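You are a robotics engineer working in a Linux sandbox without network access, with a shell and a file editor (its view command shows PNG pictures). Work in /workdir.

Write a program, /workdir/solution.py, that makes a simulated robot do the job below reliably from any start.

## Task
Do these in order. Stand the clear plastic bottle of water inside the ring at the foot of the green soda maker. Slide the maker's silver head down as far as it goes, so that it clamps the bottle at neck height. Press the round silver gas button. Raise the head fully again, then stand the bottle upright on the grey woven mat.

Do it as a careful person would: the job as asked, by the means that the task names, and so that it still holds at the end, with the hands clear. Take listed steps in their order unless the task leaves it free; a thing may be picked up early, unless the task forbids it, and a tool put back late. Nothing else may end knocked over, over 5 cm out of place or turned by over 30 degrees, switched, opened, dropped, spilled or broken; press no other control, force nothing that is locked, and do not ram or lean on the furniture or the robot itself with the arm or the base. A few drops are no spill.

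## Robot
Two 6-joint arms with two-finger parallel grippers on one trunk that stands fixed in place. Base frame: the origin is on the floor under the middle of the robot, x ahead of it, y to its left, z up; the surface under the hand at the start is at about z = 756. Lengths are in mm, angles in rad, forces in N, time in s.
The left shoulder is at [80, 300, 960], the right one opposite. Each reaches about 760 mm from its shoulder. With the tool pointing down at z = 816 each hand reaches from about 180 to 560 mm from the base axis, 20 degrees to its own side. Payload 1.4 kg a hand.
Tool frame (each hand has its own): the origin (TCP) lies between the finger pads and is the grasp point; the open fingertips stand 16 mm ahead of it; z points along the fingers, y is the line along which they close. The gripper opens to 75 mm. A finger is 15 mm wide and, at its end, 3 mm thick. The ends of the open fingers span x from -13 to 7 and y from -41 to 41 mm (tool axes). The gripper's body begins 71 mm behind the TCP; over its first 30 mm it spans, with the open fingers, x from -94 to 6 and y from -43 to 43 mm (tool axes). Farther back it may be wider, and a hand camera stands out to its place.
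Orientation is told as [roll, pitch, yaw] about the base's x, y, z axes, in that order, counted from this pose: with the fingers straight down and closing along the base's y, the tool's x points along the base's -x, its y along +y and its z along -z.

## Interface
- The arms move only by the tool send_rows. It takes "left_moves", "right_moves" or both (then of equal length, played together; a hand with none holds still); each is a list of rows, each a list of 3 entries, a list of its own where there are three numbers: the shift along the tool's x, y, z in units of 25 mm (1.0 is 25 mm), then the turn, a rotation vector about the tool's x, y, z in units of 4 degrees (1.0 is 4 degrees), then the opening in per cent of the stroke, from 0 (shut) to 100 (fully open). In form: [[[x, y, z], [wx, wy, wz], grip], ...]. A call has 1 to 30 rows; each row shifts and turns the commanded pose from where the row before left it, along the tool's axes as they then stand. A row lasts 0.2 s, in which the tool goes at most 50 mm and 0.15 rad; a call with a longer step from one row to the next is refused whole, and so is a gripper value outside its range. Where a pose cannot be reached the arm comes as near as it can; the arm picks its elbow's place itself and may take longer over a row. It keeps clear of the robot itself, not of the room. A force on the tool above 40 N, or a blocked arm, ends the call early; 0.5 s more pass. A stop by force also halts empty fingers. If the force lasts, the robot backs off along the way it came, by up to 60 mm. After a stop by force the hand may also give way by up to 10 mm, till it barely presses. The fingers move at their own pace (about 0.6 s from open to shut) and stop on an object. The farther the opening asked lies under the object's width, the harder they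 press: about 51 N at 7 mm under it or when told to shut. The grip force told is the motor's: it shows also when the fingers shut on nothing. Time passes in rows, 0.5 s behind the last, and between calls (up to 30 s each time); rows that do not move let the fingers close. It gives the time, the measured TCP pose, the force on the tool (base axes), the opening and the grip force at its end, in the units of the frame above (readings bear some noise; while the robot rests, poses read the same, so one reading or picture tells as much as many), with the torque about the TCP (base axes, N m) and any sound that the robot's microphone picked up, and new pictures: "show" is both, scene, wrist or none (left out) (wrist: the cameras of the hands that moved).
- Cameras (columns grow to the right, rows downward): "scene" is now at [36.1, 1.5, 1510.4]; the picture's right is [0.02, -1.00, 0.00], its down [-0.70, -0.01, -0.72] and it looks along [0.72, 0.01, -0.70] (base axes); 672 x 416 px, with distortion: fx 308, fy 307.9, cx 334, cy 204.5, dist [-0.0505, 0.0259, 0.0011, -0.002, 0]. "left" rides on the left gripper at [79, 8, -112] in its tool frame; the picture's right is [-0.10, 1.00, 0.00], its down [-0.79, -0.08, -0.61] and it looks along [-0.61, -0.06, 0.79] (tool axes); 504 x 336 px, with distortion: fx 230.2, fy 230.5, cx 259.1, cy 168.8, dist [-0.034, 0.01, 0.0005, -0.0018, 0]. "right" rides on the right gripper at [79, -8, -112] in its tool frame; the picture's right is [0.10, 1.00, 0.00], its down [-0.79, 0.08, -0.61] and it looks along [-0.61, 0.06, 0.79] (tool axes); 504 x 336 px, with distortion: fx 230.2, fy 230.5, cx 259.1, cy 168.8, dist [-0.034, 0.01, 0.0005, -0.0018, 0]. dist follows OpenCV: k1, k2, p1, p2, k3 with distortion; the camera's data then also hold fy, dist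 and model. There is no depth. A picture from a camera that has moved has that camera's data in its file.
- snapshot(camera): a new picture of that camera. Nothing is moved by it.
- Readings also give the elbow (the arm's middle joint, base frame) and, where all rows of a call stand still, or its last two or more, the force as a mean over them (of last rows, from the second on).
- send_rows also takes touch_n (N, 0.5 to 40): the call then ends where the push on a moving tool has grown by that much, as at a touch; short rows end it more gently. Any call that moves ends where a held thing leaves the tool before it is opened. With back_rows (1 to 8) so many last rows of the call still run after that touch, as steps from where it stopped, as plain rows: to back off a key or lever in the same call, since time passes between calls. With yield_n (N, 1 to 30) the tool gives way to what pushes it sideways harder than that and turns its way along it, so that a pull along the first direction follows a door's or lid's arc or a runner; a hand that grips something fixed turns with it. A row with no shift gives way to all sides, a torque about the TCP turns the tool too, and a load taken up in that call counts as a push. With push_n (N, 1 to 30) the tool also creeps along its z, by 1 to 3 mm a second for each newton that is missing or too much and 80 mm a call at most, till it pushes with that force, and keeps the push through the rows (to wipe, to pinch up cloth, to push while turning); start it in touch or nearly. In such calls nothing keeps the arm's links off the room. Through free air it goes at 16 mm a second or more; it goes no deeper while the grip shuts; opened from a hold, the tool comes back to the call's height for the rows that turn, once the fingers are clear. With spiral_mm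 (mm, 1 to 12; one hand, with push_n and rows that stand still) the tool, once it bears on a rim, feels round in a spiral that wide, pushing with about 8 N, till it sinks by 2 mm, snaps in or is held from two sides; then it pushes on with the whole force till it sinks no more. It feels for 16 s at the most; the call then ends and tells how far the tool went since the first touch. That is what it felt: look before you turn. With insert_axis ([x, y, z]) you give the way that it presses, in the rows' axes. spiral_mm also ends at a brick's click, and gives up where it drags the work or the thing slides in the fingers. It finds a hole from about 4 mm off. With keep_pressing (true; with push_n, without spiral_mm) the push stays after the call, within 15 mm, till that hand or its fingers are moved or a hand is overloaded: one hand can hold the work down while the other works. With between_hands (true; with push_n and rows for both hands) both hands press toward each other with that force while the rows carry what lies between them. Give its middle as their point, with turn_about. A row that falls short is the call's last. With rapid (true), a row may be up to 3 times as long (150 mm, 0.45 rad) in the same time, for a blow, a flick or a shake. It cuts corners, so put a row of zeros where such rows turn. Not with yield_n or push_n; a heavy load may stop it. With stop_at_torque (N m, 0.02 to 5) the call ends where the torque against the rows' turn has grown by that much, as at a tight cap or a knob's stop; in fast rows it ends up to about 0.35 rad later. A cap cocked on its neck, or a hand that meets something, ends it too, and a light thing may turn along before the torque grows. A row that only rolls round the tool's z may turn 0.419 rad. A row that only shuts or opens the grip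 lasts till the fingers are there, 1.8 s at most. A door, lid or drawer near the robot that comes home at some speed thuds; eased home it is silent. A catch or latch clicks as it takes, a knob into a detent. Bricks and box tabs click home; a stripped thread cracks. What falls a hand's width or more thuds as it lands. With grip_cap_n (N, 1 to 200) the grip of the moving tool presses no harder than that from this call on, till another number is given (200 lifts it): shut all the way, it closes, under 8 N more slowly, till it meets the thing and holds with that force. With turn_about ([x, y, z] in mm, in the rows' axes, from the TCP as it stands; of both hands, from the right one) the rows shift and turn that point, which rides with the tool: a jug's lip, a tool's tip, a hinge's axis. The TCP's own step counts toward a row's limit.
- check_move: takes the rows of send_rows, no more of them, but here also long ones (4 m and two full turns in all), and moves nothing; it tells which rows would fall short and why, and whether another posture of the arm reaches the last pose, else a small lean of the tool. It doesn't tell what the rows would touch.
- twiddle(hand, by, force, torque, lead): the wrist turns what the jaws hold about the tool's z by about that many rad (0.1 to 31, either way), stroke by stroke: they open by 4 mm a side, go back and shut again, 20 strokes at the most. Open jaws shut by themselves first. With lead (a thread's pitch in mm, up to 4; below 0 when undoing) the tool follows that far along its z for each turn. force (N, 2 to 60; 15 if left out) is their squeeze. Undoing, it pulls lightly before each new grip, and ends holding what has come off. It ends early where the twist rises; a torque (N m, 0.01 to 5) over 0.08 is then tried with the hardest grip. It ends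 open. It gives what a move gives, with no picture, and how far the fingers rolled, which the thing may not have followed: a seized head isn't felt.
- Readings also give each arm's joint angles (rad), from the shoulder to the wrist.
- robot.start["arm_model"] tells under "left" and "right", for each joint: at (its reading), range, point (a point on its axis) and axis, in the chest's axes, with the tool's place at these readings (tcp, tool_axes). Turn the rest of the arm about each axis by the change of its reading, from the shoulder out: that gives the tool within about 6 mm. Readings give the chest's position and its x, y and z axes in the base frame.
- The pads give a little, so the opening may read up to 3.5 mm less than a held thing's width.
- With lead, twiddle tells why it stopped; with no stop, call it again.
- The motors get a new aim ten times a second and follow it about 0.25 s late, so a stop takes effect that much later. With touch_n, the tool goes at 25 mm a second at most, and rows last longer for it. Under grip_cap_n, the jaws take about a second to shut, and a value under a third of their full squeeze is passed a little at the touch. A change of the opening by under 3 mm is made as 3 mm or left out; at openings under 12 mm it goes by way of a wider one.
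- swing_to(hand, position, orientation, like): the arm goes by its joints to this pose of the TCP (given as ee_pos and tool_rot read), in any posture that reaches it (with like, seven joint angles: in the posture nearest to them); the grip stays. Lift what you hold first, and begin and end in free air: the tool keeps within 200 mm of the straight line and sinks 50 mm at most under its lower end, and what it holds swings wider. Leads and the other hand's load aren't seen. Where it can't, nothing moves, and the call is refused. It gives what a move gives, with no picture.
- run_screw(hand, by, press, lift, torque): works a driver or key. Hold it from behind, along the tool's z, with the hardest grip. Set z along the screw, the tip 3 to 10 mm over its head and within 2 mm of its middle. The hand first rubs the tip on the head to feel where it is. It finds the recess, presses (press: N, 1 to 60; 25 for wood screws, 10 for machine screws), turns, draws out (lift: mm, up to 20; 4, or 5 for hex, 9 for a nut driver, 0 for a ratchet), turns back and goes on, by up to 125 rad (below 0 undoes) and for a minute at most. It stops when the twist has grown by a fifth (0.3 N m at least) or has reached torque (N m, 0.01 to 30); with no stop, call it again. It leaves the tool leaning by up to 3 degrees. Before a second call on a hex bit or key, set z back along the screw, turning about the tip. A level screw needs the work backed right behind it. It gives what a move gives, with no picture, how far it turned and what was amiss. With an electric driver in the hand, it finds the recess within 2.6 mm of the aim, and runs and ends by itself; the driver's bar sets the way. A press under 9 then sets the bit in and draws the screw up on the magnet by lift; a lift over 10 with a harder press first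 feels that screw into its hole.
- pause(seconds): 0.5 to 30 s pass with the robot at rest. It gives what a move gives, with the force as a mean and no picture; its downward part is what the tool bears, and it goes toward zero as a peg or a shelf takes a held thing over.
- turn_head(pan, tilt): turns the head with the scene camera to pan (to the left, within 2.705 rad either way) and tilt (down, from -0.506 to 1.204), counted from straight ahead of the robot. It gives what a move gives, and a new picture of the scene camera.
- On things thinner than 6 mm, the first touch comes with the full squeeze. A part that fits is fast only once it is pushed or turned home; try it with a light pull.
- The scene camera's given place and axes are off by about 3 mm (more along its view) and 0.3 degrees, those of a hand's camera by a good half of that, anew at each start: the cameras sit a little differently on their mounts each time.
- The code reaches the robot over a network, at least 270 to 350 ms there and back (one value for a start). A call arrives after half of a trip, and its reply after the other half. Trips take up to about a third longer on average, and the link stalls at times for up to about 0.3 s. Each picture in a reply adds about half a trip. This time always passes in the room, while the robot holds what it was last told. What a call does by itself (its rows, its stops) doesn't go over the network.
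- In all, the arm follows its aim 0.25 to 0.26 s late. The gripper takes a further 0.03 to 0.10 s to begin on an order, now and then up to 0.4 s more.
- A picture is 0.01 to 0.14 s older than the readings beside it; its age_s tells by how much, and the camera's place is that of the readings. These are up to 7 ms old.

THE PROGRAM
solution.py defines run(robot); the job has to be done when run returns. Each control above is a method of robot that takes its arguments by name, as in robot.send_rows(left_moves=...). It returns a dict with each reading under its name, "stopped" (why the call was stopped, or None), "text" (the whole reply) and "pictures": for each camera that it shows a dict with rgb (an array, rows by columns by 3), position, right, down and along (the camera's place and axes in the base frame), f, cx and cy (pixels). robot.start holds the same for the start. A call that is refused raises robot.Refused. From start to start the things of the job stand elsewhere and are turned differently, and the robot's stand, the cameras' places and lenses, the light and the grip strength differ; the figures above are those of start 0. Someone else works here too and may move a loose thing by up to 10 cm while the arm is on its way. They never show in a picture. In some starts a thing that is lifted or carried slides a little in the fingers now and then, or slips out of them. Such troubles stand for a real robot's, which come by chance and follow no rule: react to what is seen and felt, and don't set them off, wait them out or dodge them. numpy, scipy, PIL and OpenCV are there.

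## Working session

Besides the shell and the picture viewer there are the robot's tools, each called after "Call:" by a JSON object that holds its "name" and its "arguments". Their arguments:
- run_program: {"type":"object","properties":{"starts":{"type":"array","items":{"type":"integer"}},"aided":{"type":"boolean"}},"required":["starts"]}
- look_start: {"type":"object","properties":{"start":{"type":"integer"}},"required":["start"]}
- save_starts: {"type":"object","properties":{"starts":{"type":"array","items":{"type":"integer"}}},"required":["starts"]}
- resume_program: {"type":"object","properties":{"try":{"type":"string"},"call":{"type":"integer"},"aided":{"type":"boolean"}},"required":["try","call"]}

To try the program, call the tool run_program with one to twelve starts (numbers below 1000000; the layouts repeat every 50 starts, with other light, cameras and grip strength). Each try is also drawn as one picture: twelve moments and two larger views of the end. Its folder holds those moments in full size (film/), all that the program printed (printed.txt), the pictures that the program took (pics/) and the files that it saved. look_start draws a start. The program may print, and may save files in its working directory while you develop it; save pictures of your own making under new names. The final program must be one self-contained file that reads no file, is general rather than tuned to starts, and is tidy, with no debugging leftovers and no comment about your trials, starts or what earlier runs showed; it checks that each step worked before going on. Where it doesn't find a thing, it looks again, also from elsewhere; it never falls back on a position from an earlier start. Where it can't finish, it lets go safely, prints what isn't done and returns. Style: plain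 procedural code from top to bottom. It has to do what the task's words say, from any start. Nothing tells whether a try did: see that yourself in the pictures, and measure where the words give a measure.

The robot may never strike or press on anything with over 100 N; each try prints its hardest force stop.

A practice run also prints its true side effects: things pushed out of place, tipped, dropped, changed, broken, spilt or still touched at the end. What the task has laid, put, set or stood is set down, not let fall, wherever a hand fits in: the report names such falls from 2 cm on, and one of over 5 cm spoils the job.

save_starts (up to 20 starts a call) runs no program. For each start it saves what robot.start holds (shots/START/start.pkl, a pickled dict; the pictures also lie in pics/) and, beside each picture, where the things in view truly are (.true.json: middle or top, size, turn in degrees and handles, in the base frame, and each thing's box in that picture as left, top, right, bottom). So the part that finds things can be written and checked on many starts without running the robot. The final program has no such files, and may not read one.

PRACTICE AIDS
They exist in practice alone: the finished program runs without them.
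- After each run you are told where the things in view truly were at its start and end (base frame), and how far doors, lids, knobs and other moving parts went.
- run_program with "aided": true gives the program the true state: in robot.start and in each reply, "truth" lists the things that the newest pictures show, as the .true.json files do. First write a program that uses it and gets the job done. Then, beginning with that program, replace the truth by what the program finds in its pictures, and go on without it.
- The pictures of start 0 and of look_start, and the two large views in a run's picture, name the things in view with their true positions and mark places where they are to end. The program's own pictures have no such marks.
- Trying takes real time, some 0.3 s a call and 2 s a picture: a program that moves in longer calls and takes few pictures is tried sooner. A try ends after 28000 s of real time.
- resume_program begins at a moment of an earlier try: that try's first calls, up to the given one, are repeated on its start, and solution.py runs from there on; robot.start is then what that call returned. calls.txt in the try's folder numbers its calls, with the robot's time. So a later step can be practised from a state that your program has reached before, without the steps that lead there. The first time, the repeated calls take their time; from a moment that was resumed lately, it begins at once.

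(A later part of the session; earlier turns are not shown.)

```bash
cd /workdir; cat > dev/tab.py <<'E'
import json,pickle,numpy as np
def truth(s):
    T={}
    for c in ['scene','left','right']:
        for t in json.load(open(f'/workdir/shots/{s}/pics/000_{c}.true.json'))['things']: T.setdefault(t['name'],t)
    return T
if __name__=='__main__':
  for s in range(30,50):
    T=truth(s)
    d=pickle.load(open(f'shots/{s}/start.pkl','rb'))
    g=lambda n,k: T.get(n,{}).get(k)
    print(s,'bot',g('soda bottle','centre'),'seat',g('soda maker bottle seat','top'),g('soda maker bottle seat','yaw'),'mat',g('woven table mat','centre'),d['head pan, tilt'], np.round(d['left_ee_pos']),np.round(d['right_ee_pos']))
  print(truth(17)['woven table mat'])
E
python3 dev/tab.py
```

```text
30 bot [511.0, -218.0, 869.0] seat [562.0, -70.0, 777.0] -90.0 mat [555.0, 260.0, 758.0] [0.113, 0.7] [398. 304. 886.] [ 306. -302.  884.]
31 bot [425.0, -247.0, 869.0] seat [512.0, -120.0, 777.0] -90.0 mat [505.0, 210.0, 758.0] [0.246, 0.887] [397. 299. 885.] [ 498. -300.  877.]
32 bot [357.0, -177.0, 869.0] seat [512.0, -70.0, 777.0] -90.0 mat [505.0, 260.0, 758.0] [-0.003, 0.888] [399. 303. 885.] [ 396. -299.  884.]
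33 bot [398.0, -193.0, 869.0] seat [512.0, -20.0, 777.0] -90.0 mat [505.0, 310.0, 758.0] [0.382, 0.845] [398. 303. 885.] [ 397. -303.  884.]
34 bot [466.0, -304.0, 869.0] seat [562.0, -70.0, 777.0] -90.0 mat [555.0, 260.0, 758.0] [0.038, 0.742] [393. 298. 890.] [ 305. -298.  884.]
35 bot [407.0, -280.0, 869.0] seat [512.0, -70.0, 777.0] -90.0 mat [505.0, 260.0, 758.0] [0.024, 0.906] [400. 300. 888.] [ 496. -301.  887.]
36 bot [425.0, -369.0, 869.0] seat [512.0, -120.0, 777.0] -90.0 mat [505.0, 210.0, 758.0] [-0.115, 0.777] [398. 300. 885.] [ 499. -298.  881.]
37 bot [498.0, -225.0, 869.0] seat [512.0, -20.0, 777.0] -90.0 mat [505.0, 310.0, 758.0] [0.283, 0.808] [397. 297. 886.] [ 303. -298.  884.]
38 bot [442.0, -316.0, 869.0] seat [562.0, -70.0, 777.0] -90.0 mat [555.0, 260.0, 758.0] [0.059, 0.784] [399. 300. 885.] [ 306. -556.  886.]
39 bot [430.0, -170.0, 869.0] seat [562.0, -120.0, 777.0] -90.0 mat [555.0, 210.0, 758.0] [-0.009, 0.763] [398. 298. 886.] [ 397. -302.  884.]
40 bot [438.0, -168.0, 869.0] seat [562.0, -20.0, 777.0] -90.0 mat [555.0, 310.0, 758.0] [0.072, 0.822] [398. 302. 885.] [ 396. -302.  884.]
41 bot [455.0, -296.0, 869.0] seat [512.0, -120.0, 777.0] -90.0 mat [505.0, 210.0, 758.0] [0.007, 0.798] [397. 302. 885.] [ 306. -300.  884.]
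42 bot [369.0, -261.0, 869.0] seat [512.0, -20.0, 777.0] -90.0 mat [505.0, 310.0, 758.0] [-0.023, 0.878] [396. 298. 884.] [ 498. -300.  875.]
43 bot [409.0, -324.0, 869.0] seat [512.0, -70.0, 777.0] -90.0 mat [505.0, 260.0, 758.0] [0.12, 0.775] [397. 301. 889.] [ 498. -303.  888.]
44 bot [435.0, -272.0, 869.0] seat [512.0, -70.0, 777.0] -90.0 mat [505.0, 260.0, 758.0] [0.127, 0.826] [396. 303. 885.] [ 306. -300.  884.]
45 bot [382.0, -351.0, 869.0] seat [512.0, -120.0, 777.0] -90.0 mat [505.0, 210.0, 758.0] [0.098, 0.85] [397. 298. 885.] [ 498. -304.  874.]
46 bot [423.0, -247.0, 869.0] seat [512.0, -70.0, 777.0] -90.0 mat [505.0, 260.0, 758.0] [-0.058, 0.888] [398. 304. 885.] [ 496. -303.  873.]
47 bot [434.0, -193.0, 869.0] seat [562.0, -70.0, 777.0] -90.0 mat [555.0, 260.0, 758.0] [0.185, 0.757] [394. 302. 891.] [ 398. -302.  885.]
48 bot [412.0, -343.0, 869.0] seat [512.0, -70.0, 777.0] -90.0 mat [505.0, 260.0, 758.0] [0.066, 0.873] [397. 299. 895.] [ 499. -299.  890.]
49 bot [482.0, -274.0, 869.0] seat [512.0, -120.0, 777.0] -90.0 mat [505.0, 210.0, 758.0] [-0.093, 0.764] [394. 300. 892.] [ 307. -302.  884.]
{'name': 'woven table mat', 'centre': [174.0, 541.0, 758.0], 'corners': [[229.0, 267.0, 758.0], [453.0, 511.0, 759.0], [116.0, 825.0, 758.0], [-109.0, 581.0, 760.0]], 'top_z': 761.0, 'own_corners': [[116.0, 825.0, 758.0], [-109.0, 581.0, 760.0], [229.0, 267.0, 758.0], [453.0, 511.0, 759.0]], 'lies_open': 1.0, 'box': [157, 194, 346, 303]}
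```

```bash
cd /workdir; cat > dev/kin.py <<'E'
import numpy as np, cv2, pickle
from scipy.spatial.transform import Rotation as Rot
UP=np.array([0,0,1.])
DOWN=np.diag([-1.,1,-1])
def pose_of(r,h): return np.array(r[h+'_ee_pos'],float), Rot.from_euler('xyz',r[h+'_tool_rot']).as_matrix()@DOWN
def euler_of(R):
    import warnings
    with warnings.catch_warnings():
        warnings.simplefilter('ignore')
        return Rot.from_matrix(R@DOWN).as_euler('xyz').tolist()
def aim(az,dip=0.,roll=0.):
    """fingers along azimuth az, dipped below the horizon by dip, rolled about themselves"""
    return Rot.from_euler('z',az).as_matrix()@Rot.from_euler('y',dip-np.pi/2).as_matrix()@DOWN@Rot.from_euler('z',roll).as_matrix()
def fk(m,q,chest=np.array([0,0,960.])):
    R=np.eye(3);t=np.zeros(3);pts=[]
    for a,p,d in zip(m['axis'],m['point'],np.array(q)-m['at']):
        a=np.array(a);p=np.array(p);pts.append(R@p+t+chest)
        Q=Rot.from_rotvec(a*d).as_matrix()
        t=t+R@(p-Q@p);R=R@Q
    return R@np.array(m['tcp'])+t+chest,R@np.array(m['tool_axes']).T,pts
def ik(hand,p,R):
    """returns q (right-arm sign convention), margin, points"""
    base=np.array([60,300. if hand=='left' else -300.,960])
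    x,y,z=R.T
    W=p-166.6*z-43.6*x
    d=W-base; a=np.arctan2(d[1],d[0]); rad=np.array([np.cos(a),np.sin(a),0]); n=np.cross(UP,rad)
    h=z-n*(z@n); h/=np.linalg.norm(h)
    yaw=np.arcsin(np.clip(z@n,-1,1))
    ax5=np.cross(h,n)
    roll=np.arctan2(np.cross(-ax5,x)@z,-ax5@x)
    J4=W-73.9*h
    r=(J4-base)@rad-20; zz=J4[2]-960; D=np.hypot(r,zz)
    L1,L2=264.,252.3
    if D>L1+L2: return None,-(D-L1-L2)/100-.01,None
    j2=np.arctan2(r,zz)-np.arccos(np.clip((L1**2+D*D-L2**2)/(2*L1*D),-1,1))
    j3=np.pi-np.arccos(np.clip((L1**2+L2**2-D*D)/(2*L1*L2),-1,1))+0.240
    j4=np.arctan2(h@rad,h[2])-j2-j3; j4=(j4+np.pi)%(2*np.pi)-np.pi
    q=np.array([a,j2,j3,j4,yaw,roll])
    lo=np.array([-2.58,-1.536,0.24,-1.536,-1.536,-2.06]);hi=np.array([2.58,2.059,3.054,1.536,1.536,2.06])
    E=base+rad*(20+L1*np.sin(j2))+UP*L1*np.cos(j2)
    return q,min((q-lo).min(),(hi-q).min()),(E,J4,W)
def project(c,P):
    P=np.asarray(P,float)-c['position']
    z=P@c['along'];x=P@c['right']/z;y=P@c['down']/z
    k1,k2,p1,p2,k3=c['dist'];r=x*x+y*y;s=1+r*(k1+r*(k2+r*k3))
    return np.stack([c['cx']+c['f']*(x*s+2*p1*x*y+p2*(r+2*x*x)),c['cy']+c['fy']*(y*s+p1*(r+2*y*y)+2*p2*x*y)],-1)
def ray(c,uv):
    K=np.array([[c['f'],0,c['cx']],[0,c['fy'],c['cy']],[0,0,1]])
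    n=cv2.undistortPoints(np.asarray(uv,float).reshape(-1,1,2),K,np.asarray(c['dist'],float)).reshape(-1,2)
    return n[:,:1]*c['right']+n[:,1:]*c['down']+c['along']
def onz(c,uv,z):
    d=ray(c,uv); return c['position']+d*((z-c['position'][2])/d[:,2:])
def start(s): return pickle.load(open(f'/workdir/shots/{s}/start.pkl','rb'))
E
cat > dev/t1.py <<'E'
from kin import *
np.set_printoptions(precision=3,suppress=True,linewidth=150)
for s in (0,9,17):
    d=start(s)
    for h in ('left','right'):
        p,R=pose_of(d,h); print(s,h,d[h+'_joint angles'],ik(h,p,R)[0], fk(d['arm_model'][h],d[h+'_joint angles'])[0]-p)
c=start(19)['pictures']['scene']
for z in (860,880,900): print(onz(c,[[1160-672,288],[1213-672,405],[830-672,365]],z))
c=start(17)['pictures']['scene']
for z in (860,880,900): print(onz(c,[[277,253],[183,320],[420,414]],z))
for dist in (300,330,360,400,500,600,700,740,760):
    print(dist,[ (dip,round(ik('right',np.array([60+dist,-300,970.]),aim(0,np.radians(dip)))[1],2)) for dip in (-10,0,10,20,30,45,60,90)])
for b in ([630,-120],[630,-20],[680,-120],[680,-20]):
  for h in ('left','right'):
    az=np.arctan2(b[1]-(300 if h=='left' else -300),b[0]-60)
    print(b,h,[ (dip,round(ik(h,np.array([*b,1175.]),aim(az,np.radians(dip)))[1],2)) for dip in (-10,0,10,20,30,45,60,90)])
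E
cd dev; python3 t1.py
```

```text
0 left [0.005, 0.466, 0.0, 1.627, 1.045, 1.564, -0.003] [-0.005  0.463  1.63   1.045 -0.007  0.004] [ 0.157 -0.205 -0.215]
0 right [-0.005, 0.138, 0.0, 2.065, 0.934, 1.576, -0.005] [-0.005  0.136  2.066  0.934 -0.005 -0.005] [-0.26   0.008  0.061]
9 left [0.005, 0.466, 0.0, 1.621, 1.068, 1.566, -0.005] [-0.005  0.463  1.624  1.067 -0.005  0.006] [-0.135  0.112 -0.084]
9 right [-0.724, 0.476, 0.0, 1.6, 1.061, 1.567, -0.721] [-0.724  0.475  1.602  1.061  0.003 -0.721] [-0.108 -0.162  0.424]
17 left [0.22, 0.901, 0.0, 0.901, 1.335, 1.576, 0.211] [-0.22   0.899  0.904  1.335  0.005 -0.211] [-0.005 -0.128  0.029]
17 right [0.003, 0.468, 0.0, 1.627, 1.04, 1.567, -0.005] [ 0.004  0.467  1.628  1.042  0.004 -0.004] [ 0.205 -0.391 -0.058]
[[ 156.67  -433.762  860.   ]
 [ -74.061 -410.47   860.   ]
 [ 149.989  338.098  860.   ]]
[[ 152.573 -420.622  880.   ]
 [ -70.919 -398.06   880.   ]
 [ 146.102  327.024  880.   ]]
[[ 148.477 -407.481  900.   ]
 [ -67.776 -385.65   900.   ]
 [ 142.215  315.949  900.   ]]
[[159.951 426.309 860.   ]
 [-74.689 426.061 860.   ]
 [154.998   1.34  860.   ]]
[[155.12  414.778 880.   ]
 [-72.2   414.538 880.   ]
 [150.322   3.067 880.   ]]
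[[150.289 403.248 900.   ]
 [-69.711 403.015 900.   ]
 [145.645   4.795 900.   ]]
300 [(-10, np.float64(-0.39)), (0, np.float64(-0.07)), (10, np.float64(0.09)), (20, np.float64(0.26)), (30, np.float64(0.43)), (45, np.float64(0.7)), (60, np.float64(0.8)), (90, np.float64(0.22))]
330 [(-10, np.float64(-0.33)), (0, np.float64(0.01)), (10, np.float64(0.16)), (20, np.float64(0.33)), (30, np.float64(0.5)), (45, np.float64(0.78)), (60, np.float64(0.82)), (90, np.float64(0.18))]
360 [(-10, np.float64(-0.27)), (0, np.float64(0.11)), (10, np.float64(0.24)), (20, np.float64(0.41)), (30, np.float64(0.58)), (45, np.float64(0.87)), (60, np.float64(0.82)), (90, np.float64(0.12))]
400 [(-10, np.float64(-0.18)), (0, np.float64(0.26)), (10, np.float64(0.37)), (20, np.float64(0.53)), (30, np.float64(0.71)), (45, np.float64(1.01)), (60, np.float64(0.81)), (90, np.float64(-0.01))]
500 [(-10, np.float64(0.03)), (0, np.float64(0.4)), (10, np.float64(0.76)), (20, np.float64(0.91)), (30, np.float64(1.1)), (45, np.float64(1.14)), (60, np.float64(0.65)), (90, np.float64(-0.65))]
600 [(-10, np.float64(0.27)), (0, np.float64(0.58)), (10, np.float64(0.92)), (20, np.float64(1.26)), (30, np.float64(1.19)), (45, np.float64(0.66)), (60, np.float64(-0.37)), (90, np.float64(-1.57))]
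700 [(-10, np.float64(0.57)), (0, np.float64(0.86)), (10, np.float64(0.94)), (20, np.float64(0.67)), (30, np.float64(-0.06)), (45, np.float64(-0.65)), (60, np.float64(-1.29)), (90, np.float64(-2.5))]
740 [(-10, np.float64(0.74)), (0, np.float64(0.73)), (10, np.float64(0.51)), (20, np.float64(-0.11)), (30, np.float64(-0.44)), (45, np.float64(-1.03)), (60, np.float64(-1.66)), (90, np.float64(-2.88))]
760 [(-10, np.float64(0.57)), (0, np.float64(0.47)), (10, np.float64(-0.04)), (20, np.float64(-0.3)), (30, np.float64(-0.63)), (45, np.float64(-1.21)), (60, np.float64(-1.85)), (90, np.float64(-3.07))]
[630, -120] left [(-10, np.float64(0.6)), (0, np.float64(-0.02)), (10, np.float64(-0.33)), (20, np.float64(-0.69)), (30, np.float64(-1.1)), (45, np.float64(-1.73)), (60, np.float64(-2.36)), (90, np.float64(-3.47))]
[630, -120] right [(-10, np.float64(0.99)), (0, np.float64(1.21)), (10, np.float64(0.95)), (20, np.float64(0.52)), (30, np.float64(-0.25)), (45, np.float64(-0.89)), (60, np.float64(-1.51)), (90, np.float64(-2.55))]
[630, -20] left [(-10, np.float64(1.06)), (0, np.float64(0.85)), (10, np.float64(0.45)), (20, np.float64(-0.26)), (30, np.float64(-0.67)), (45, np.float64(-1.31)), (60, np.float64(-1.93)), (90, np.float64(-3.01))]
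[630, -20] right [(-10, np.float64(1.04)), (0, np.float64(0.98)), (10, np.float64(0.66)), (20, np.float64(-0.12)), (30, np.float64(-0.53)), (45, np.float64(-1.17)), (60, np.float64(-1.79)), (90, np.float64(-2.86))]
[680, -120] left [(-10, np.float64(-0.15)), (0, np.float64(-0.37)), (10, np.float64(-0.67)), (20, np.float64(-1.03)), (30, np.float64(-1.43)), (45, np.float64(-2.06)), (60, np.float64(-2.69)), (90, np.float64(-3.81))]
[680, -120] right [(-10, np.float64(1.07)), (0, np.float64(0.91)), (10, np.float64(0.55)), (20, np.float64(-0.2)), (30, np.float64(-0.61)), (45, np.float64(-1.25)), (60, np.float64(-1.87)), (90, np.float64(-2.94))]
[680, -20] left [(-10, np.float64(0.71)), (0, np.float64(0.36)), (10, np.float64(-0.24)), (20, np.float64(-0.61)), (30, np.float64(-1.02)), (45, np.float64(-1.65)), (60, np.float64(-2.28)), (90, np.float64(-3.38))]
[680, -20] right [(-10, np.float64(0.87)), (0, np.float64(0.6)), (10, np.float64(-0.1)), (20, np.float64(-0.47)), (30, np.float64(-0.88)), (45, np.float64(-1.51)), (60, np.float64(-2.14)), (90, np.float64(-3.23))]
```

```bash
cd /workdir; cat > dev/xlib.py <<'E'
import numpy as np, cv2, pickle, warnings
from scipy.spatial.transform import Rotation as Rot
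np.set_printoptions(precision=2,suppress=True,linewidth=170)
UP=np.array([0,0,1.]); DOWN=np.diag([-1.,1,-1]); rad=np.radians
LOG=[]; S={}
def pose_of(r,h): return np.array(r[h+'_ee_pos'],float), Rot.from_euler('xyz',r[h+'_tool_rot']).as_matrix()@DOWN
def euler_of(R):
    with warnings.catch_warnings():
        warnings.simplefilter('ignore')
        return Rot.from_matrix(R@DOWN).as_euler('xyz').tolist()
def aim(az,dip=0.,roll=0.):
    return Rot.from_euler('z',az).as_matrix()@Rot.from_euler('y',dip-np.pi/2).as_matrix()@DOWN@Rot.from_euler('z',roll).as_matrix()
def init(robot):
    S['robot']=robot; S['r']=robot.start; S['cmd']={h:pose_of(robot.start,h) for h in('left','right')}; S['grip']={h:100 if robot.start[h+'_grasp_force']<5 else 0 for h in('left','right')}
    LOG.append(('start',robot.start,dict(S['cmd'])))
def note(tag,r,h=None):
    if 'left_ee_pos' in r or 'right_ee_pos' in r: S['r']={**S['r'],**r}
    LOG.append((tag,r,dict(S['cmd'])))
    if h:
        p,R=pose_of(r,h); cp,cR=S['cmd'][h]
        print(f"{len(LOG)-1} {tag:14s} t={r['time_s']:.1f} {h} p={p} dp={p-cp} dR={np.degrees(Rot.from_matrix(R@cR.T).as_rotvec())} F={r[h+'_ft_force']} w={r[h+'_width']} g={r[h+'_grasp_force']} stop={r['stopped']}", 'SOUND '+str([l for l in r['text'].split('\n') if 'sound' in l or 'heard' in l]) if 'sound' in r['text'] or 'heard' in r['text'] else '')
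    return r
def rows_to(h,p,R,grip,step=30,turn=0.12,hold=0):
    p0,R0=S['cmd'][h]; w=Rot.from_matrix(R0.T@R).as_rotvec()
    n=max(1,int(np.ceil(max(np.linalg.norm(p-p0)/step,np.linalg.norm(w)/turn))))
    rows=[]
    for i in range(n):
        Ri=R0@Rot.from_rotvec(w*i/n).as_matrix()
        rows.append([(Ri.T@(p-p0)/n/25).tolist(),(w/n/rad(4)).tolist(),grip])
    return rows+[[[0,0,0],[0,0,0],grip]]*hold
def go(h,p=None,R=None,grip=None,tag='go',show='none',step=30,turn=.12,hold=0,**kw):
    p=S['cmd'][h][0] if p is None else np.array(p,float); R=S['cmd'][h][1] if R is None else R
    if grip is not None: S['grip'][h]=grip
    rows=rows_to(h,p,R,S['grip'][h],step,turn,hold)
    while len(rows)>30:
        r=S['robot'].send_rows(**{h+'_moves':rows[:30]},**kw); rows=rows[30:]
        if r['stopped']: rows=[]; break
    if rows: r=S['robot'].send_rows(**{h+'_moves':rows},show=show,**kw)
    S['cmd'][h]=(p,R); note(tag,r,h)
    if r['stopped']: S['cmd'][h]=pose_of(r,h)
    return r
def swing(h,p,R,tag='swing'):
    r=S['robot'].swing_to(hand=h,position=[float(v) for v in p],orientation=euler_of(R)); S['cmd'][h]=(np.array(p,float),R); return note(tag,r,h)
def snap(c,tag='snap'):
    return note(tag,S['robot'].snapshot(camera=c))
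def head(pan,tilt): return note('head',S['robot'].turn_head(pan=pan,tilt=tilt))
def lift(h,ang=0.7):
    p,R=S['cmd'][h]; b=np.array([60,300. if h=='left' else -300,960]); d=p-b; d[2]=0; d/=np.linalg.norm(d); sh=b+20*d; n=np.cross(d,UP)
    for a in (ang/2,ang):
        Q=Rot.from_rotvec(n*a).as_matrix(); go(h,sh+Q@(p-sh),Q@R,tag='lift')
def save():
    pickle.dump(LOG,open('log.pkl','wb'))
E
cat > dev/x1.py <<'E'
def run(robot):
    init(robot)
    try:
        lift('left'); lift('right')
        r=go('left',[420,300,1050],aim(0,0),show='both'); print(r['text']); print(r.keys())
        go('left',tag='still',hold=2); go('left',tag='still',hold=2)
        go('right',[330,-520,1050],aim(rad(-40),0),show='both')
        r=head(-0.1,0.9); print(r['text'])
        go('left',[430,130,1000],aim(rad(-45),0),show='both')
        go('left',[450,30,1000],aim(rad(-45),0),show='both')
        go('left',[480,60,1000],aim(rad(-80),rad(10)),show='both')
        go('left',[500,80,1100],aim(rad(-80),rad(40)),show='both')
        go('left',[500,80,900],aim(rad(-80),rad(50)),show='both')
        go('left',[500,30,830],aim(rad(-80),rad(50)),show='both')
        go('left',[440,50,850],aim(rad(-50),rad(60)),show='both')
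        go('left',[440,100,1150],aim(rad(-45),rad(30)),show='both')
        go('left',[500,70,1230],aim(rad(-40),rad(30)),show='both')
        go('left',[420,200,1100],aim(rad(-20),rad(20)))
        go('left',[400,-50,1050],aim(rad(-60),rad(30)),show='both')
        go('left',[420,-170,1000],aim(rad(-60),rad(20)),show='both')
        go('left',[420,200,1100],aim(rad(-20),rad(20)))
        r=snap('left'); print(r['text'],r.keys())
    finally: save()
E
cat dev/xlib.py dev/x1.py > solution.py
```

```text
(no output)
```

Call:
{"name": "run_program", "arguments": {"starts": [0], "aided": true}}

```text
start 0: the program ran to its end; ended at 51 s after 23 calls; force stops 0; side effects: none; picture: runs/005_start0/film.png
truly, at the start (base frame, mm): soda bottle middle [468.0, -289.0, 869.0], turned 89.0 degrees; soda maker bottle seat top [512.0, -70.0, 777.0], turned -90.0 degrees; soda maker head middle [525.0, -70.0, 1084.0], slid to 0.8 (shut 0.0, open 58.0); soda maker gas button middle [630.0, -70.0, 1151.0], slid to -0.0 (shut 0.0, open 3.0); woven table mat middle [505.0, 260.0, 758.0], its own corners [[665.0, 502.0, 758.0], [334.0, 488.0, 760.0], [351.0, 27.0, 758.0], [682.0, 41.0, 759.0]], 100% lying open; soda maker middle [565.0, -70.0, 952.0], turned -90.0 degrees
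truly, at the end (base frame, mm): soda bottle middle [468.0, -289.0, 869.0], turned 89.0 degrees; soda maker bottle seat top [512.0, -70.0, 777.0], turned -90.0 degrees; soda maker head middle [525.0, -70.0, 1084.0], slid to 0.8 (shut 0.0, open 58.0); soda maker gas button middle [630.0, -70.0, 1151.0], slid to -0.0 (shut 0.0, open 3.0); woven table mat middle [505.0, 260.0, 758.0], its own corners [[665.0, 502.0, 758.0], [334.0, 488.0, 760.0], [351.0, 27.0, 758.0], [682.0, 41.0, 759.0]], 100% lying open; soda maker middle [565.0, -70.0, 952.0], turned -90.0 degrees
truly, parts that move: soda maker head slides from 0 (shut) to 58 (open) mm: 0.8 at the start, 0.8 to 0.8 on the way, 0.8 at the end; soda maker gas button slides from 0 (shut) to 3 (open) mm: -0 at the start, -0 to -0 on the way, -0 at the end
 -0.3, 1.5]
left_torque: [-0.02, 0.08, 0.02]
left_width: 75.0
left_grasp_force: 0.0
left_joint angles: [0.003, -0.539, 0.0, 2.714, -0.607, 1.571, 0.0]
left_elbow: [-55.0, 300.0, 1187.0]
right_ee_pos: [331.0, -519.1, 1053.2]
right_tool_rot: [-2.363, -1.566, 1.672]
right_ft_force: [0.7, 1.0, 1.8]
right_torque: [0.0, 0.05, 0.0]
right_width: 75.0
right_grasp_force: 0.0
right_joint angles: [-0.67, -0.609, 0.0, 2.745, -0.569, 1.592, -0.005]
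right_elbow: [-43.1, -217.9, 1176.1]
chest position: [0.2, 0.1, 960.1]
chest axes: [[1.0, 0.0, 0.0], [0.0, 1.0, 0.0], [0.0, 0.0, 1.0]]
head pan, tilt: [-0.099, 0.901]
10 go             t=19.5 left p=[428.4 132.3 997.2] dp=[-1.6  2.3 -2.8] dR=[-0.14  0.6   0.71] F=[-4.0, 1.6, 1.4] w=75.0 g=0.1 stop=None 
11 go             t=21.6 left p=[ 448.3   30.6 1001.3] dp=[-1.7  0.6  1.3] dR=[-0.38 -0.07 -0.09] F=[-1.9, 3.0, -2.0] w=75.0 g=0.0 stop=None 
12 go             t=24.1 left p=[ 478.4   59.6 1000.5] dp=[-1.6 -0.4  0.5] dR=[-0.04 -0.41  0.15] F=[-7.0, 0.5, -0.7] w=75.0 g=0.1 stop=None 
13 go             t=26.3 left p=[ 499.3   80.4 1102.2] dp=[-0.7  0.4  2.2] dR=[-0.8  -0.51  0.28] F=[-7.2, 1.1, -3.8] w=75.0 g=0.0 stop=None 
14 go             t=29.0 left p=[501.5  79.  908.8] dp=[ 1.5 -1.   8.8] dR=[-0.43 -0.52  0.16] F=[2.8, -0.1, 2.2] w=75.0 g=0.1 stop=None 
15 go             t=30.9 left p=[501.3  29.6 837.9] dp=[ 1.3 -0.4  7.9] dR=[-0.32 -0.46  0.  ] F=[-4.2, 1.9, 2.1] w=75.0 g=0.1 stop=None 
16 go             t=33.1 left p=[440.9  50.1 846.8] dp=[ 0.9  0.1 -3.2] dR=[-0.15  0.33 -0.39] F=[5.5, -1.4, -0.2] w=75.0 g=0.0 stop=None 
17 go             t=36.6 left p=[ 444.    98.4 1145.6] dp=[ 4.  -1.6 -4.4] dR=[0.64 0.35 0.03] F=[-2.6, 0.8, -4.7] w=75.0 g=0.2 stop=None 
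18 go             t=38.7 left p=[ 497.7   72.8 1230.8] dp=[-2.3  2.8  0.8] dR=[-0.44 -0.82 -0.39] F=[-2.8, 1.6, -1.9] w=75.0 g=0.1 stop=None 
19 go             t=41.4 left p=[ 416.9  199.7 1097.3] dp=[-3.1 -0.3 -2.7] dR=[ 0.32  0.17 -0.78] F=[2.8, -1.4, 3.2] w=75.0 g=0.1 stop=None 
20 go             t=44.2 left p=[ 396.9  -46.1 1045.4] dp=[-3.1  3.9 -4.6] dR=[-0.21 -0.19  0.51] F=[-4.7, 5.0, -4.7] w=75.0 g=0.1 stop=None 
21 go             t=46.5 left p=[ 412.2 -165.3  994.7] dp=[-7.8  4.7 -5.3] dR=[ 0.56  0.25 -0.46] F=[-4.3, 6.5, -0.8] w=75.0 g=0.0 stop=None 
22 go             t=50.4 left p=[ 416.7  199.4 1090.2] dp=[-3.3 -0.6 -9.8] dR=[ 0.    0.53 -0.19] F=[0.7, -1.1, -1.1] w=75.0 g=0.1 stop=None 
taken dict_keys(['stopped', 'text', 'taken', 'truth', 'pictures'])
```

```bash
cd /workdir; ls runs/005_start0 runs/005_start0/pics | head -70; head -12 runs/005_start0/printed.txt; grep -E "^[0-9]+ (go|still|lift)" runs/005_start0/printed.txt | head; cat > dev/mont.py <<'E'
import sys,pickle,cv2,numpy as np
def mont(ims,cols,out,scale=1):
    ims=[cv2.resize(np.ascontiguousarray(i),None,fx=scale,fy=scale,interpolation=cv2.INTER_CUBIC) if scale!=1 else i for i in ims]
    H=max(i.shape[0] for i in ims);W=max(i.shape[1] for i in ims)
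    rows=(len(ims)+cols-1)//cols
    M=np.zeros((rows*H,cols*W,3),np.uint8)
    for k,i in enumerate(ims): M[k//cols*H:k//cols*H+i.shape[0],k%cols*W:k%cols*W+i.shape[1]]=i
    cv2.imwrite(out,M[...,::-1])
def lab(im,t):
    im=np.ascontiguousarray(im).copy(); cv2.putText(im,str(t),(3,14),0,.5,(255,255,0),1); return im
if __name__=='__main__':
    L=pickle.load(open(sys.argv[1]+'/log.pkl','rb')); cam=sys.argv[2]
    idx=[int(a) for a in sys.argv[5:]] or [i for i,e in enumerate(L) if cam in e[1].get('pictures',{})]
    mont([lab(L[i][1]['pictures'][cam]['rgb'],f'{i} {L[i][0]}') for i in idx],int(sys.argv[3]),'/workdir/v/a.png',float(sys.argv[4]))
E
python3 dev/mont.py runs/005_start0 left 3 1
```

```text
runs/005_start0:
calls.txt
film
film.png
log.pkl
pics
printed.txt
solution.py

runs/005_start0/pics:
000_left.json
000_left.png
000_right.json
000_right.png
000_scene.json
000_scene.png
006_left.json
006_left.png
006_scene.json
006_scene.png
009_right.json
009_right.png
009_scene.json
009_scene.png
010_scene.json
010_scene.png
011_left.json
011_left.png
011_scene.json
011_scene.png
012_left.json
012_left.png
012_scene.json
012_scene.png
013_left.json
013_left.png
013_scene.json
013_scene.png
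014_left.json
014_left.png
014_scene.json
014_scene.png
015_left.json
015_left.png
015_scene.json
015_scene.png
016_left.json
016_left.png
016_scene.json
016_scene.png
017_left.json
017_left.png
017_scene.json
017_scene.png
018_left.json
018_left.png
018_scene.json
018_scene.png
019_left.json
019_left.png
019_scene.json
019_scene.png
021_left.json
021_left.png
021_scene.json
021_scene.png
022_left.json
022_left.png
022_scene.json
022_scene.png
1 lift           t=1.5 left p=[402.9 297.7 993.5] dp=[-1.02  0.25 -5.33] dR=[-0.02  0.97 -0.01] F=[2.2, 0.0, -2.0] w=75.0 g=0.0 stop=None 
2 lift           t=3.2 left p=[ 371.3  297.9 1101.6] dp=[ 0.33  0.2  -5.95] dR=[0.13 0.86 0.01] F=[-0.9, -0.4, -3.3] w=75.0 g=0.0 stop=None 
3 lift           t=4.7 right p=[ 318.3 -303.2  964.8] dp=[-0.54 -0.79 -2.02] dR=[ 0.08  0.63 -0.12] F=[4.5, 0.5, 1.5] w=75.0 g=0.0 stop=None 
4 lift           t=6.4 right p=[ 301.6 -302.5 1046.8] dp=[-0.43 -0.24 -1.51] dR=[0.04 0.28 0.09] F=[0.1, -0.4, -0.1] w=75.0 g=0.0 stop=None 
5 go             t=8.9 left p=[ 420.7  298.5 1054.3] dp=[ 0.7 -1.5  4.3] dR=[-0.04 -0.21 -0.23] F=[1.8, 0.2, 4.1] w=75.0 g=0.0 stop=None 
time_s: 8.9
left_ee_pos: [420.7, 298.5, 1054.3]
left_tool_rot: [-2.943, -1.567, 2.939]
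left_ft_force: [1.8, 0.2, 4.1]
left_torque: [0.03, 0.15, 0.0]
left_width: 75.0
left_grasp_force: 0.0
1 lift           t=1.5 left p=[402.9 297.7 993.5] dp=[-1.02  0.25 -5.33] dR=[-0.02  0.97 -0.01] F=[2.2, 0.0, -2.0] w=75.0 g=0.0 stop=None 
2 lift           t=3.2 left p=[ 371.3  297.9 1101.6] dp=[ 0.33  0.2  -5.95] dR=[0.13 0.86 0.01] F=[-0.9, -0.4, -3.3] w=75.0 g=0.0 stop=None 
3 lift           t=4.7 right p=[ 318.3 -303.2  964.8] dp=[-0.54 -0.79 -2.02] dR=[ 0.08  0.63 -0.12] F=[4.5, 0.5, 1.5] w=75.0 g=0.0 stop=None 
4 lift           t=6.4 right p=[ 301.6 -302.5 1046.8] dp=[-0.43 -0.24 -1.51] dR=[0.04 0.28 0.09] F=[0.1, -0.4, -0.1] w=75.0 g=0.0 stop=None 
5 go             t=8.9 left p=[ 420.7  298.5 1054.3] dp=[ 0.7 -1.5  4.3] dR=[-0.04 -0.21 -0.23] F=[1.8, 0.2, 4.1] w=75.0 g=0.0 stop=None 
6 still          t=10.7 left p=[ 420.7  298.8 1053.5] dp=[ 0.7 -1.2  3.5] dR=[-0.03 -0.1  -0.17] F=[0.1, -0.1, 1.7] w=75.0 g=0.1 stop=None 
7 still          t=12.2 left p=[ 420.6  298.8 1053.3] dp=[ 0.6 -1.2  3.3] dR=[-0.03 -0.1  -0.17] F=[0.1, 0.4, 1.6] w=75.0 g=0.1 stop=None 
8 go             t=15.2 right p=[ 331.4 -518.6 1053.3] dp=[1.4 1.4 3.3] dR=[-0.38 -0.06  0.52] F=[1.5, 2.5, 3.2] w=75.0 g=0.0 stop=None 
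10 go             t=19.5 left p=[428.4 132.3 997.2] dp=[-1.6  2.3 -2.8] dR=[-0.14  0.6   0.71] F=[-4.0, 1.6, 1.4] w=75.0 g=0.1 stop=None 
11 go             t=21.6 left p=[ 448.3   30.6 1001.3] dp=[-1.7  0.6  1.3] dR=[-0.38 -0.07 -0.09] F=[-1.9, 3.0, -2.0] w=75.0 g=0.0 stop=None 
```

View /workdir/v/a.png

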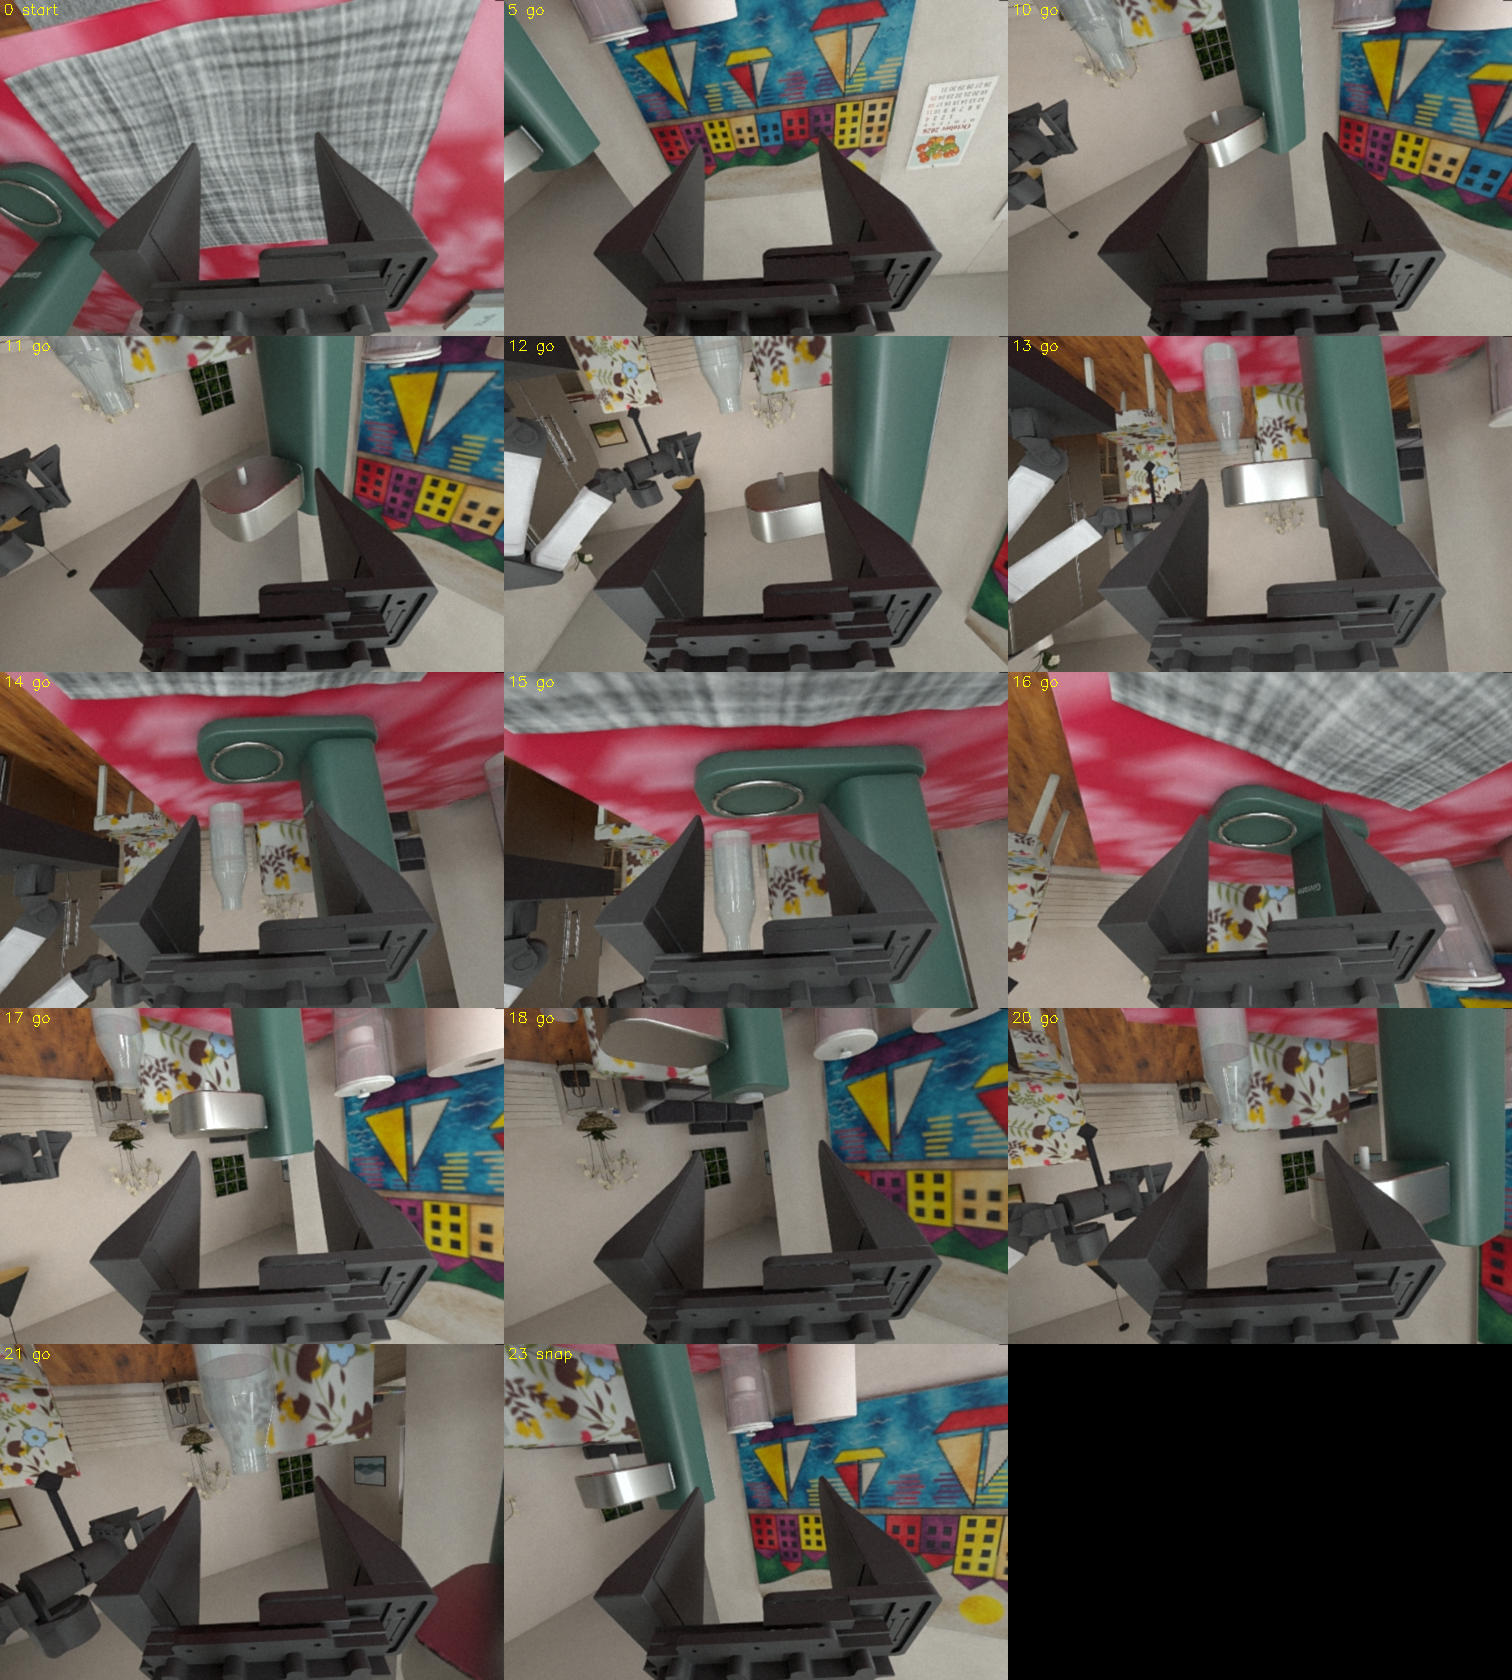

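```bash
cd /workdir; python3 - <<'E'
import sys; sys.path.insert(0,'dev')
from mont import *
L=pickle.load(open('runs/005_start0/log.pkl','rb'))
P=lambda i,c='scene':L[i][1]['pictures'][c]['rgb']
ims=[lab(P(i)[20:260,130:470],i) for i in (11,15,18,21)]
mont(ims,2,'v/a.png',2.2)
ims=[P(12,'left')[::-1,::-1][100:260,100:340],P(13,'left')[::-1,::-1][130:290,80:320],P(21,'left')[::-1,::-1][100:260,250:490],P(15,'left')[::-1,::-1][150:310,60:320]]
mont(ims,2,'v/b.png',3)
E
```

```text
(no output)
```

View /workdir/v/a.png

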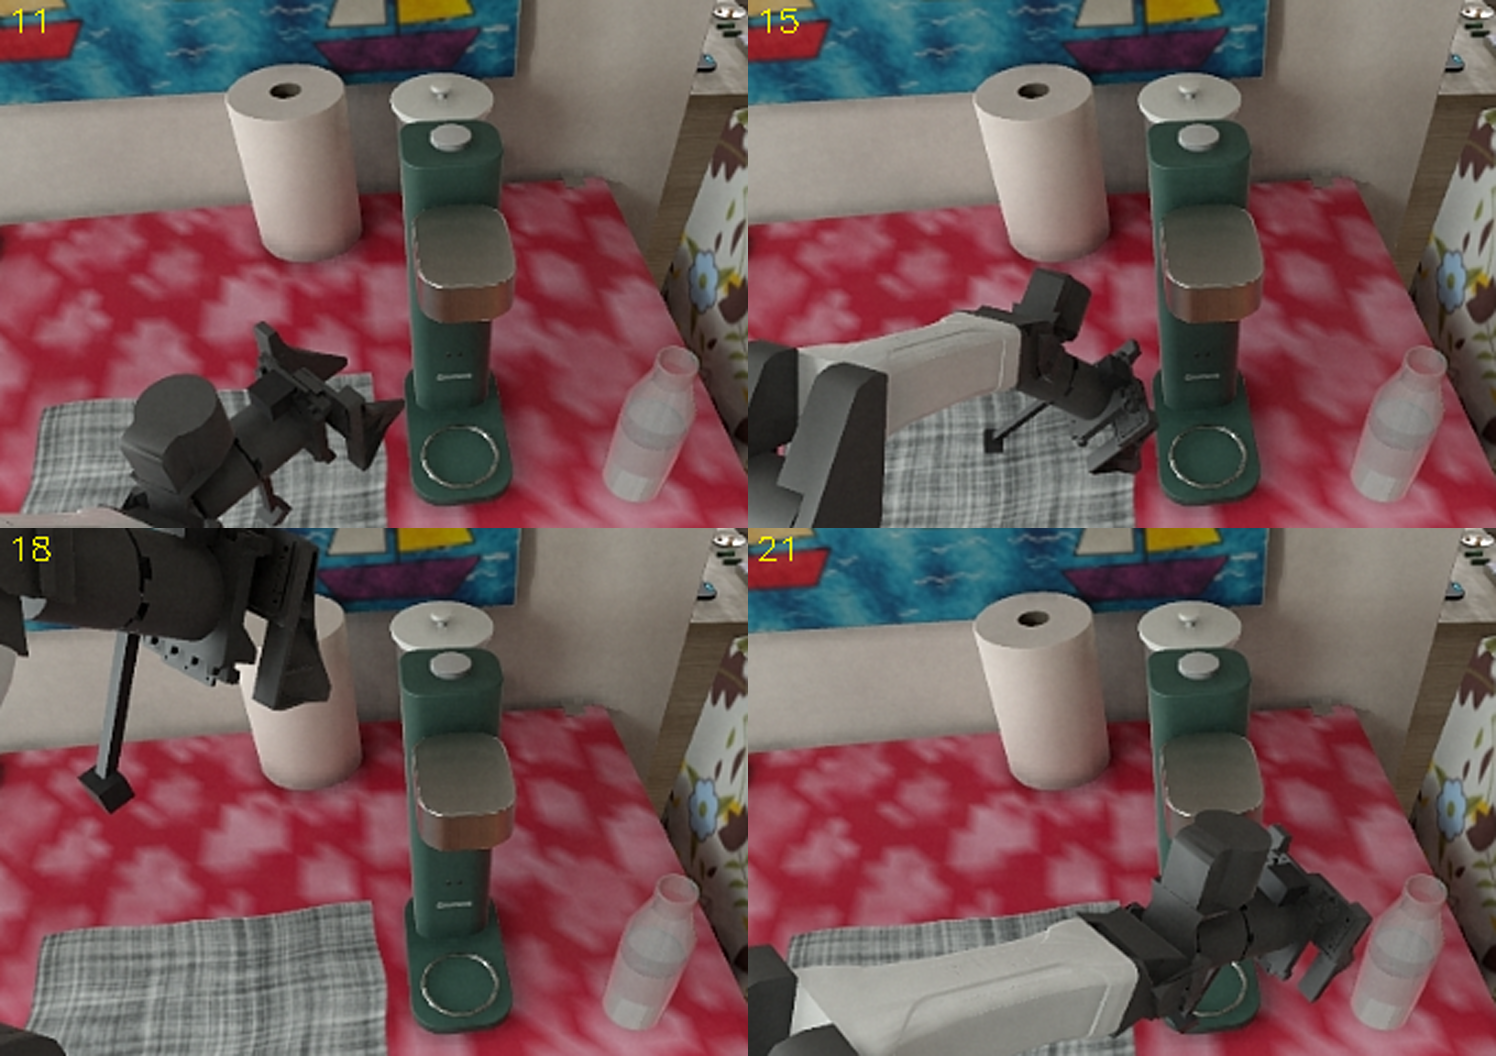

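View /workdir/v/b.png

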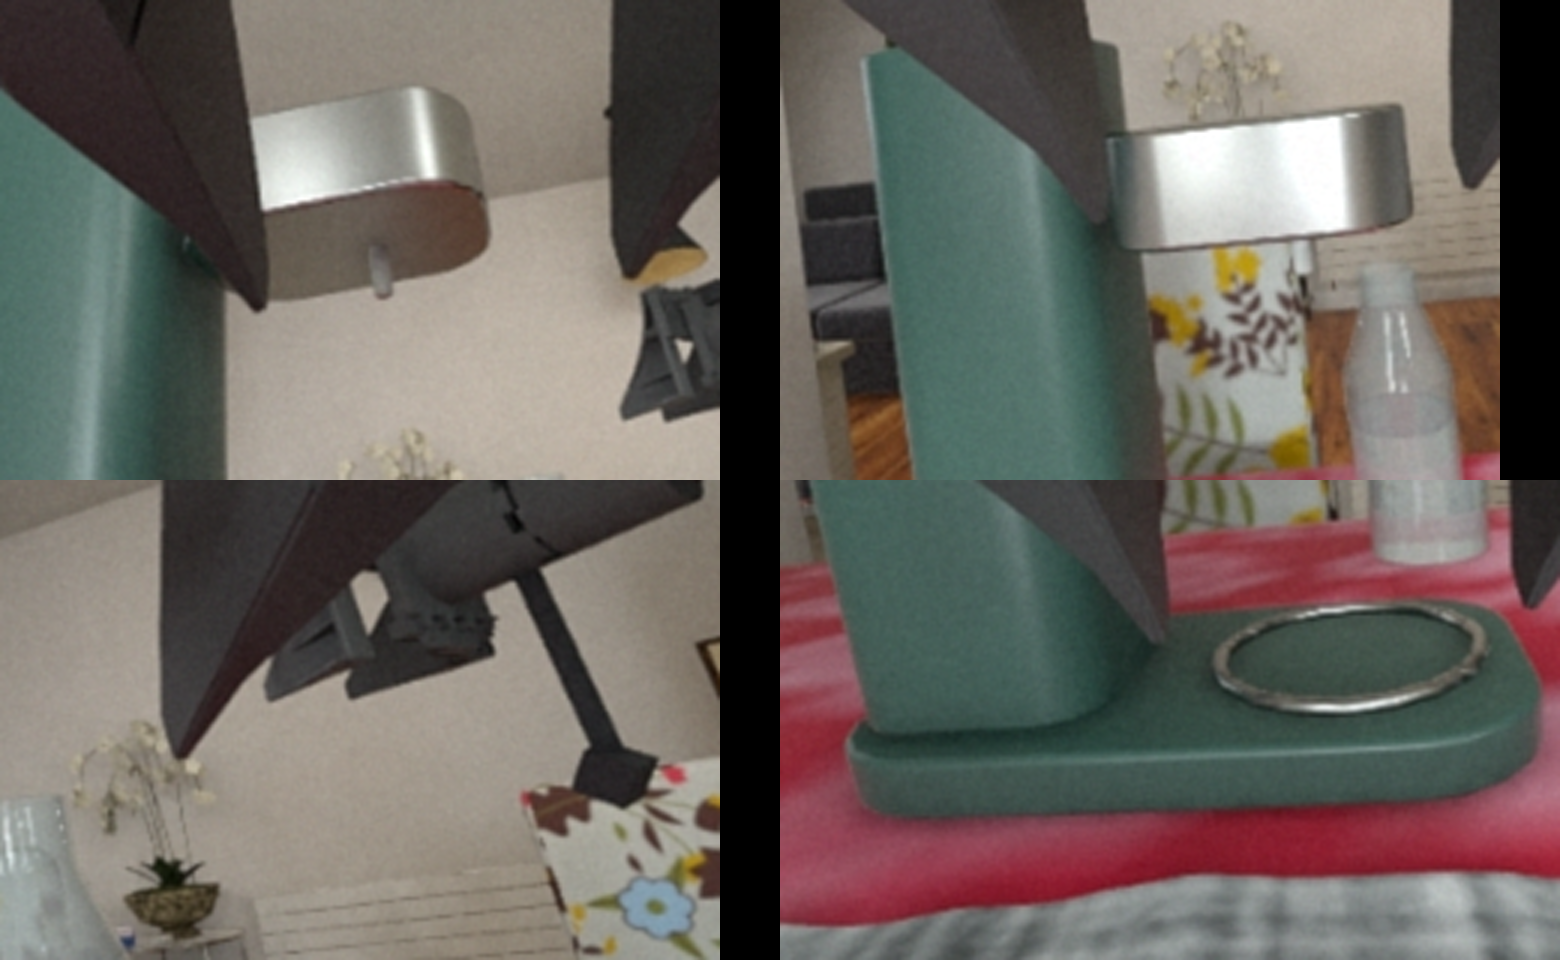

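```bash
cd /workdir; cat > dev/geo.py <<'E'
from kin import *
from scipy.optimize import least_squares
from scipy.ndimage import map_coordinates, gaussian_filter
def rrect(cx,hl,hw,r,n=9,m=6):
    pts=[]
    C=[(hl-r,hw-r),(-hl+r,hw-r),(-hl+r,-hw+r),(hl-r,-hw+r)]
    for k in range(4):
        a=np.linspace(k*np.pi/2,(k+1)*np.pi/2,n); arc=np.array(C[k])+r*np.c_[np.cos(a),np.sin(a)]
        nxt=np.array(C[(k+1)%4])+r*np.array([np.cos(a[-1]),np.sin(a[-1])])
        pts+= [arc, arc[-1]+(nxt-arc[-1])*np.linspace(0,1,m+2)[1:-1,None]]
    return np.vstack(pts)+[cx,0]
def circ(cx,r,n=48): a=np.linspace(0,2*np.pi,n,endpoint=False); return np.c_[cx+r*np.cos(a),r*np.sin(a)]
def place(o,z,m):
    c,s=np.cos(m[3]),np.sin(m[3]); return np.c_[m[0]+c*o[:,0]-s*o[:,1],m[1]+s*o[:,0]+c*o[:,1],np.full(len(o),m[2]+z)]
def draw(im,c,P,sc,org,col=(255,255,0),closed=True):
    uv=(project(c,P)-org+.5)*sc-.5
    cv2.polylines(im,[np.round(uv*16).astype(np.int32)],closed,col,1,cv2.LINE_AA,4)
def crop(c,x0,y0,x1,y1,sc):
    return cv2.resize(np.ascontiguousarray(c['rgb'][y0:y1,x0:x1]),None,fx=sc,fy=sc,interpolation=cv2.INTER_CUBIC)
def moved(c,d,about=None):
    Q=Rot.from_rotvec(d[3:]).as_matrix(); e=dict(c); about=c['position'] if about is None else about
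    e['position']=about+Q@(c['position']-about)+d[:3]
    for k in('right','down','along'): e[k]=Q@c[k]
    return e
E
cat > dev/t2.py <<'E'
from geo import *
from mont import *
from tab import truth
ims=[]
for s in (2,3,8):
    c=start(s)['pictures']['scene']; T=truth(s); m=[*T['soda maker bottle seat']['top'],0]
    u=project(c,np.array(m[:3])).astype(int); x0,y0=u[0]-45,max(0,u[1]-215); sc=5
    im=crop(c,x0,y0,x0+95,y0+250,sc)
    for o,zs in ((rrect(53,115,65,40),(-20,0)),(rrect(118,45,50,30),(0,370)),(rrect(13,58,45,30),(284,330)),(circ(0,49),(2,)),(circ(118,21),(377,))):
        for z in zs: draw(im,c,place(o,z,m),sc,(x0,y0))
    ims.append(im)
mont(ims,3,'../v/a.png')
E
cd dev; python3 t2.py
```

```text
(no output)
```

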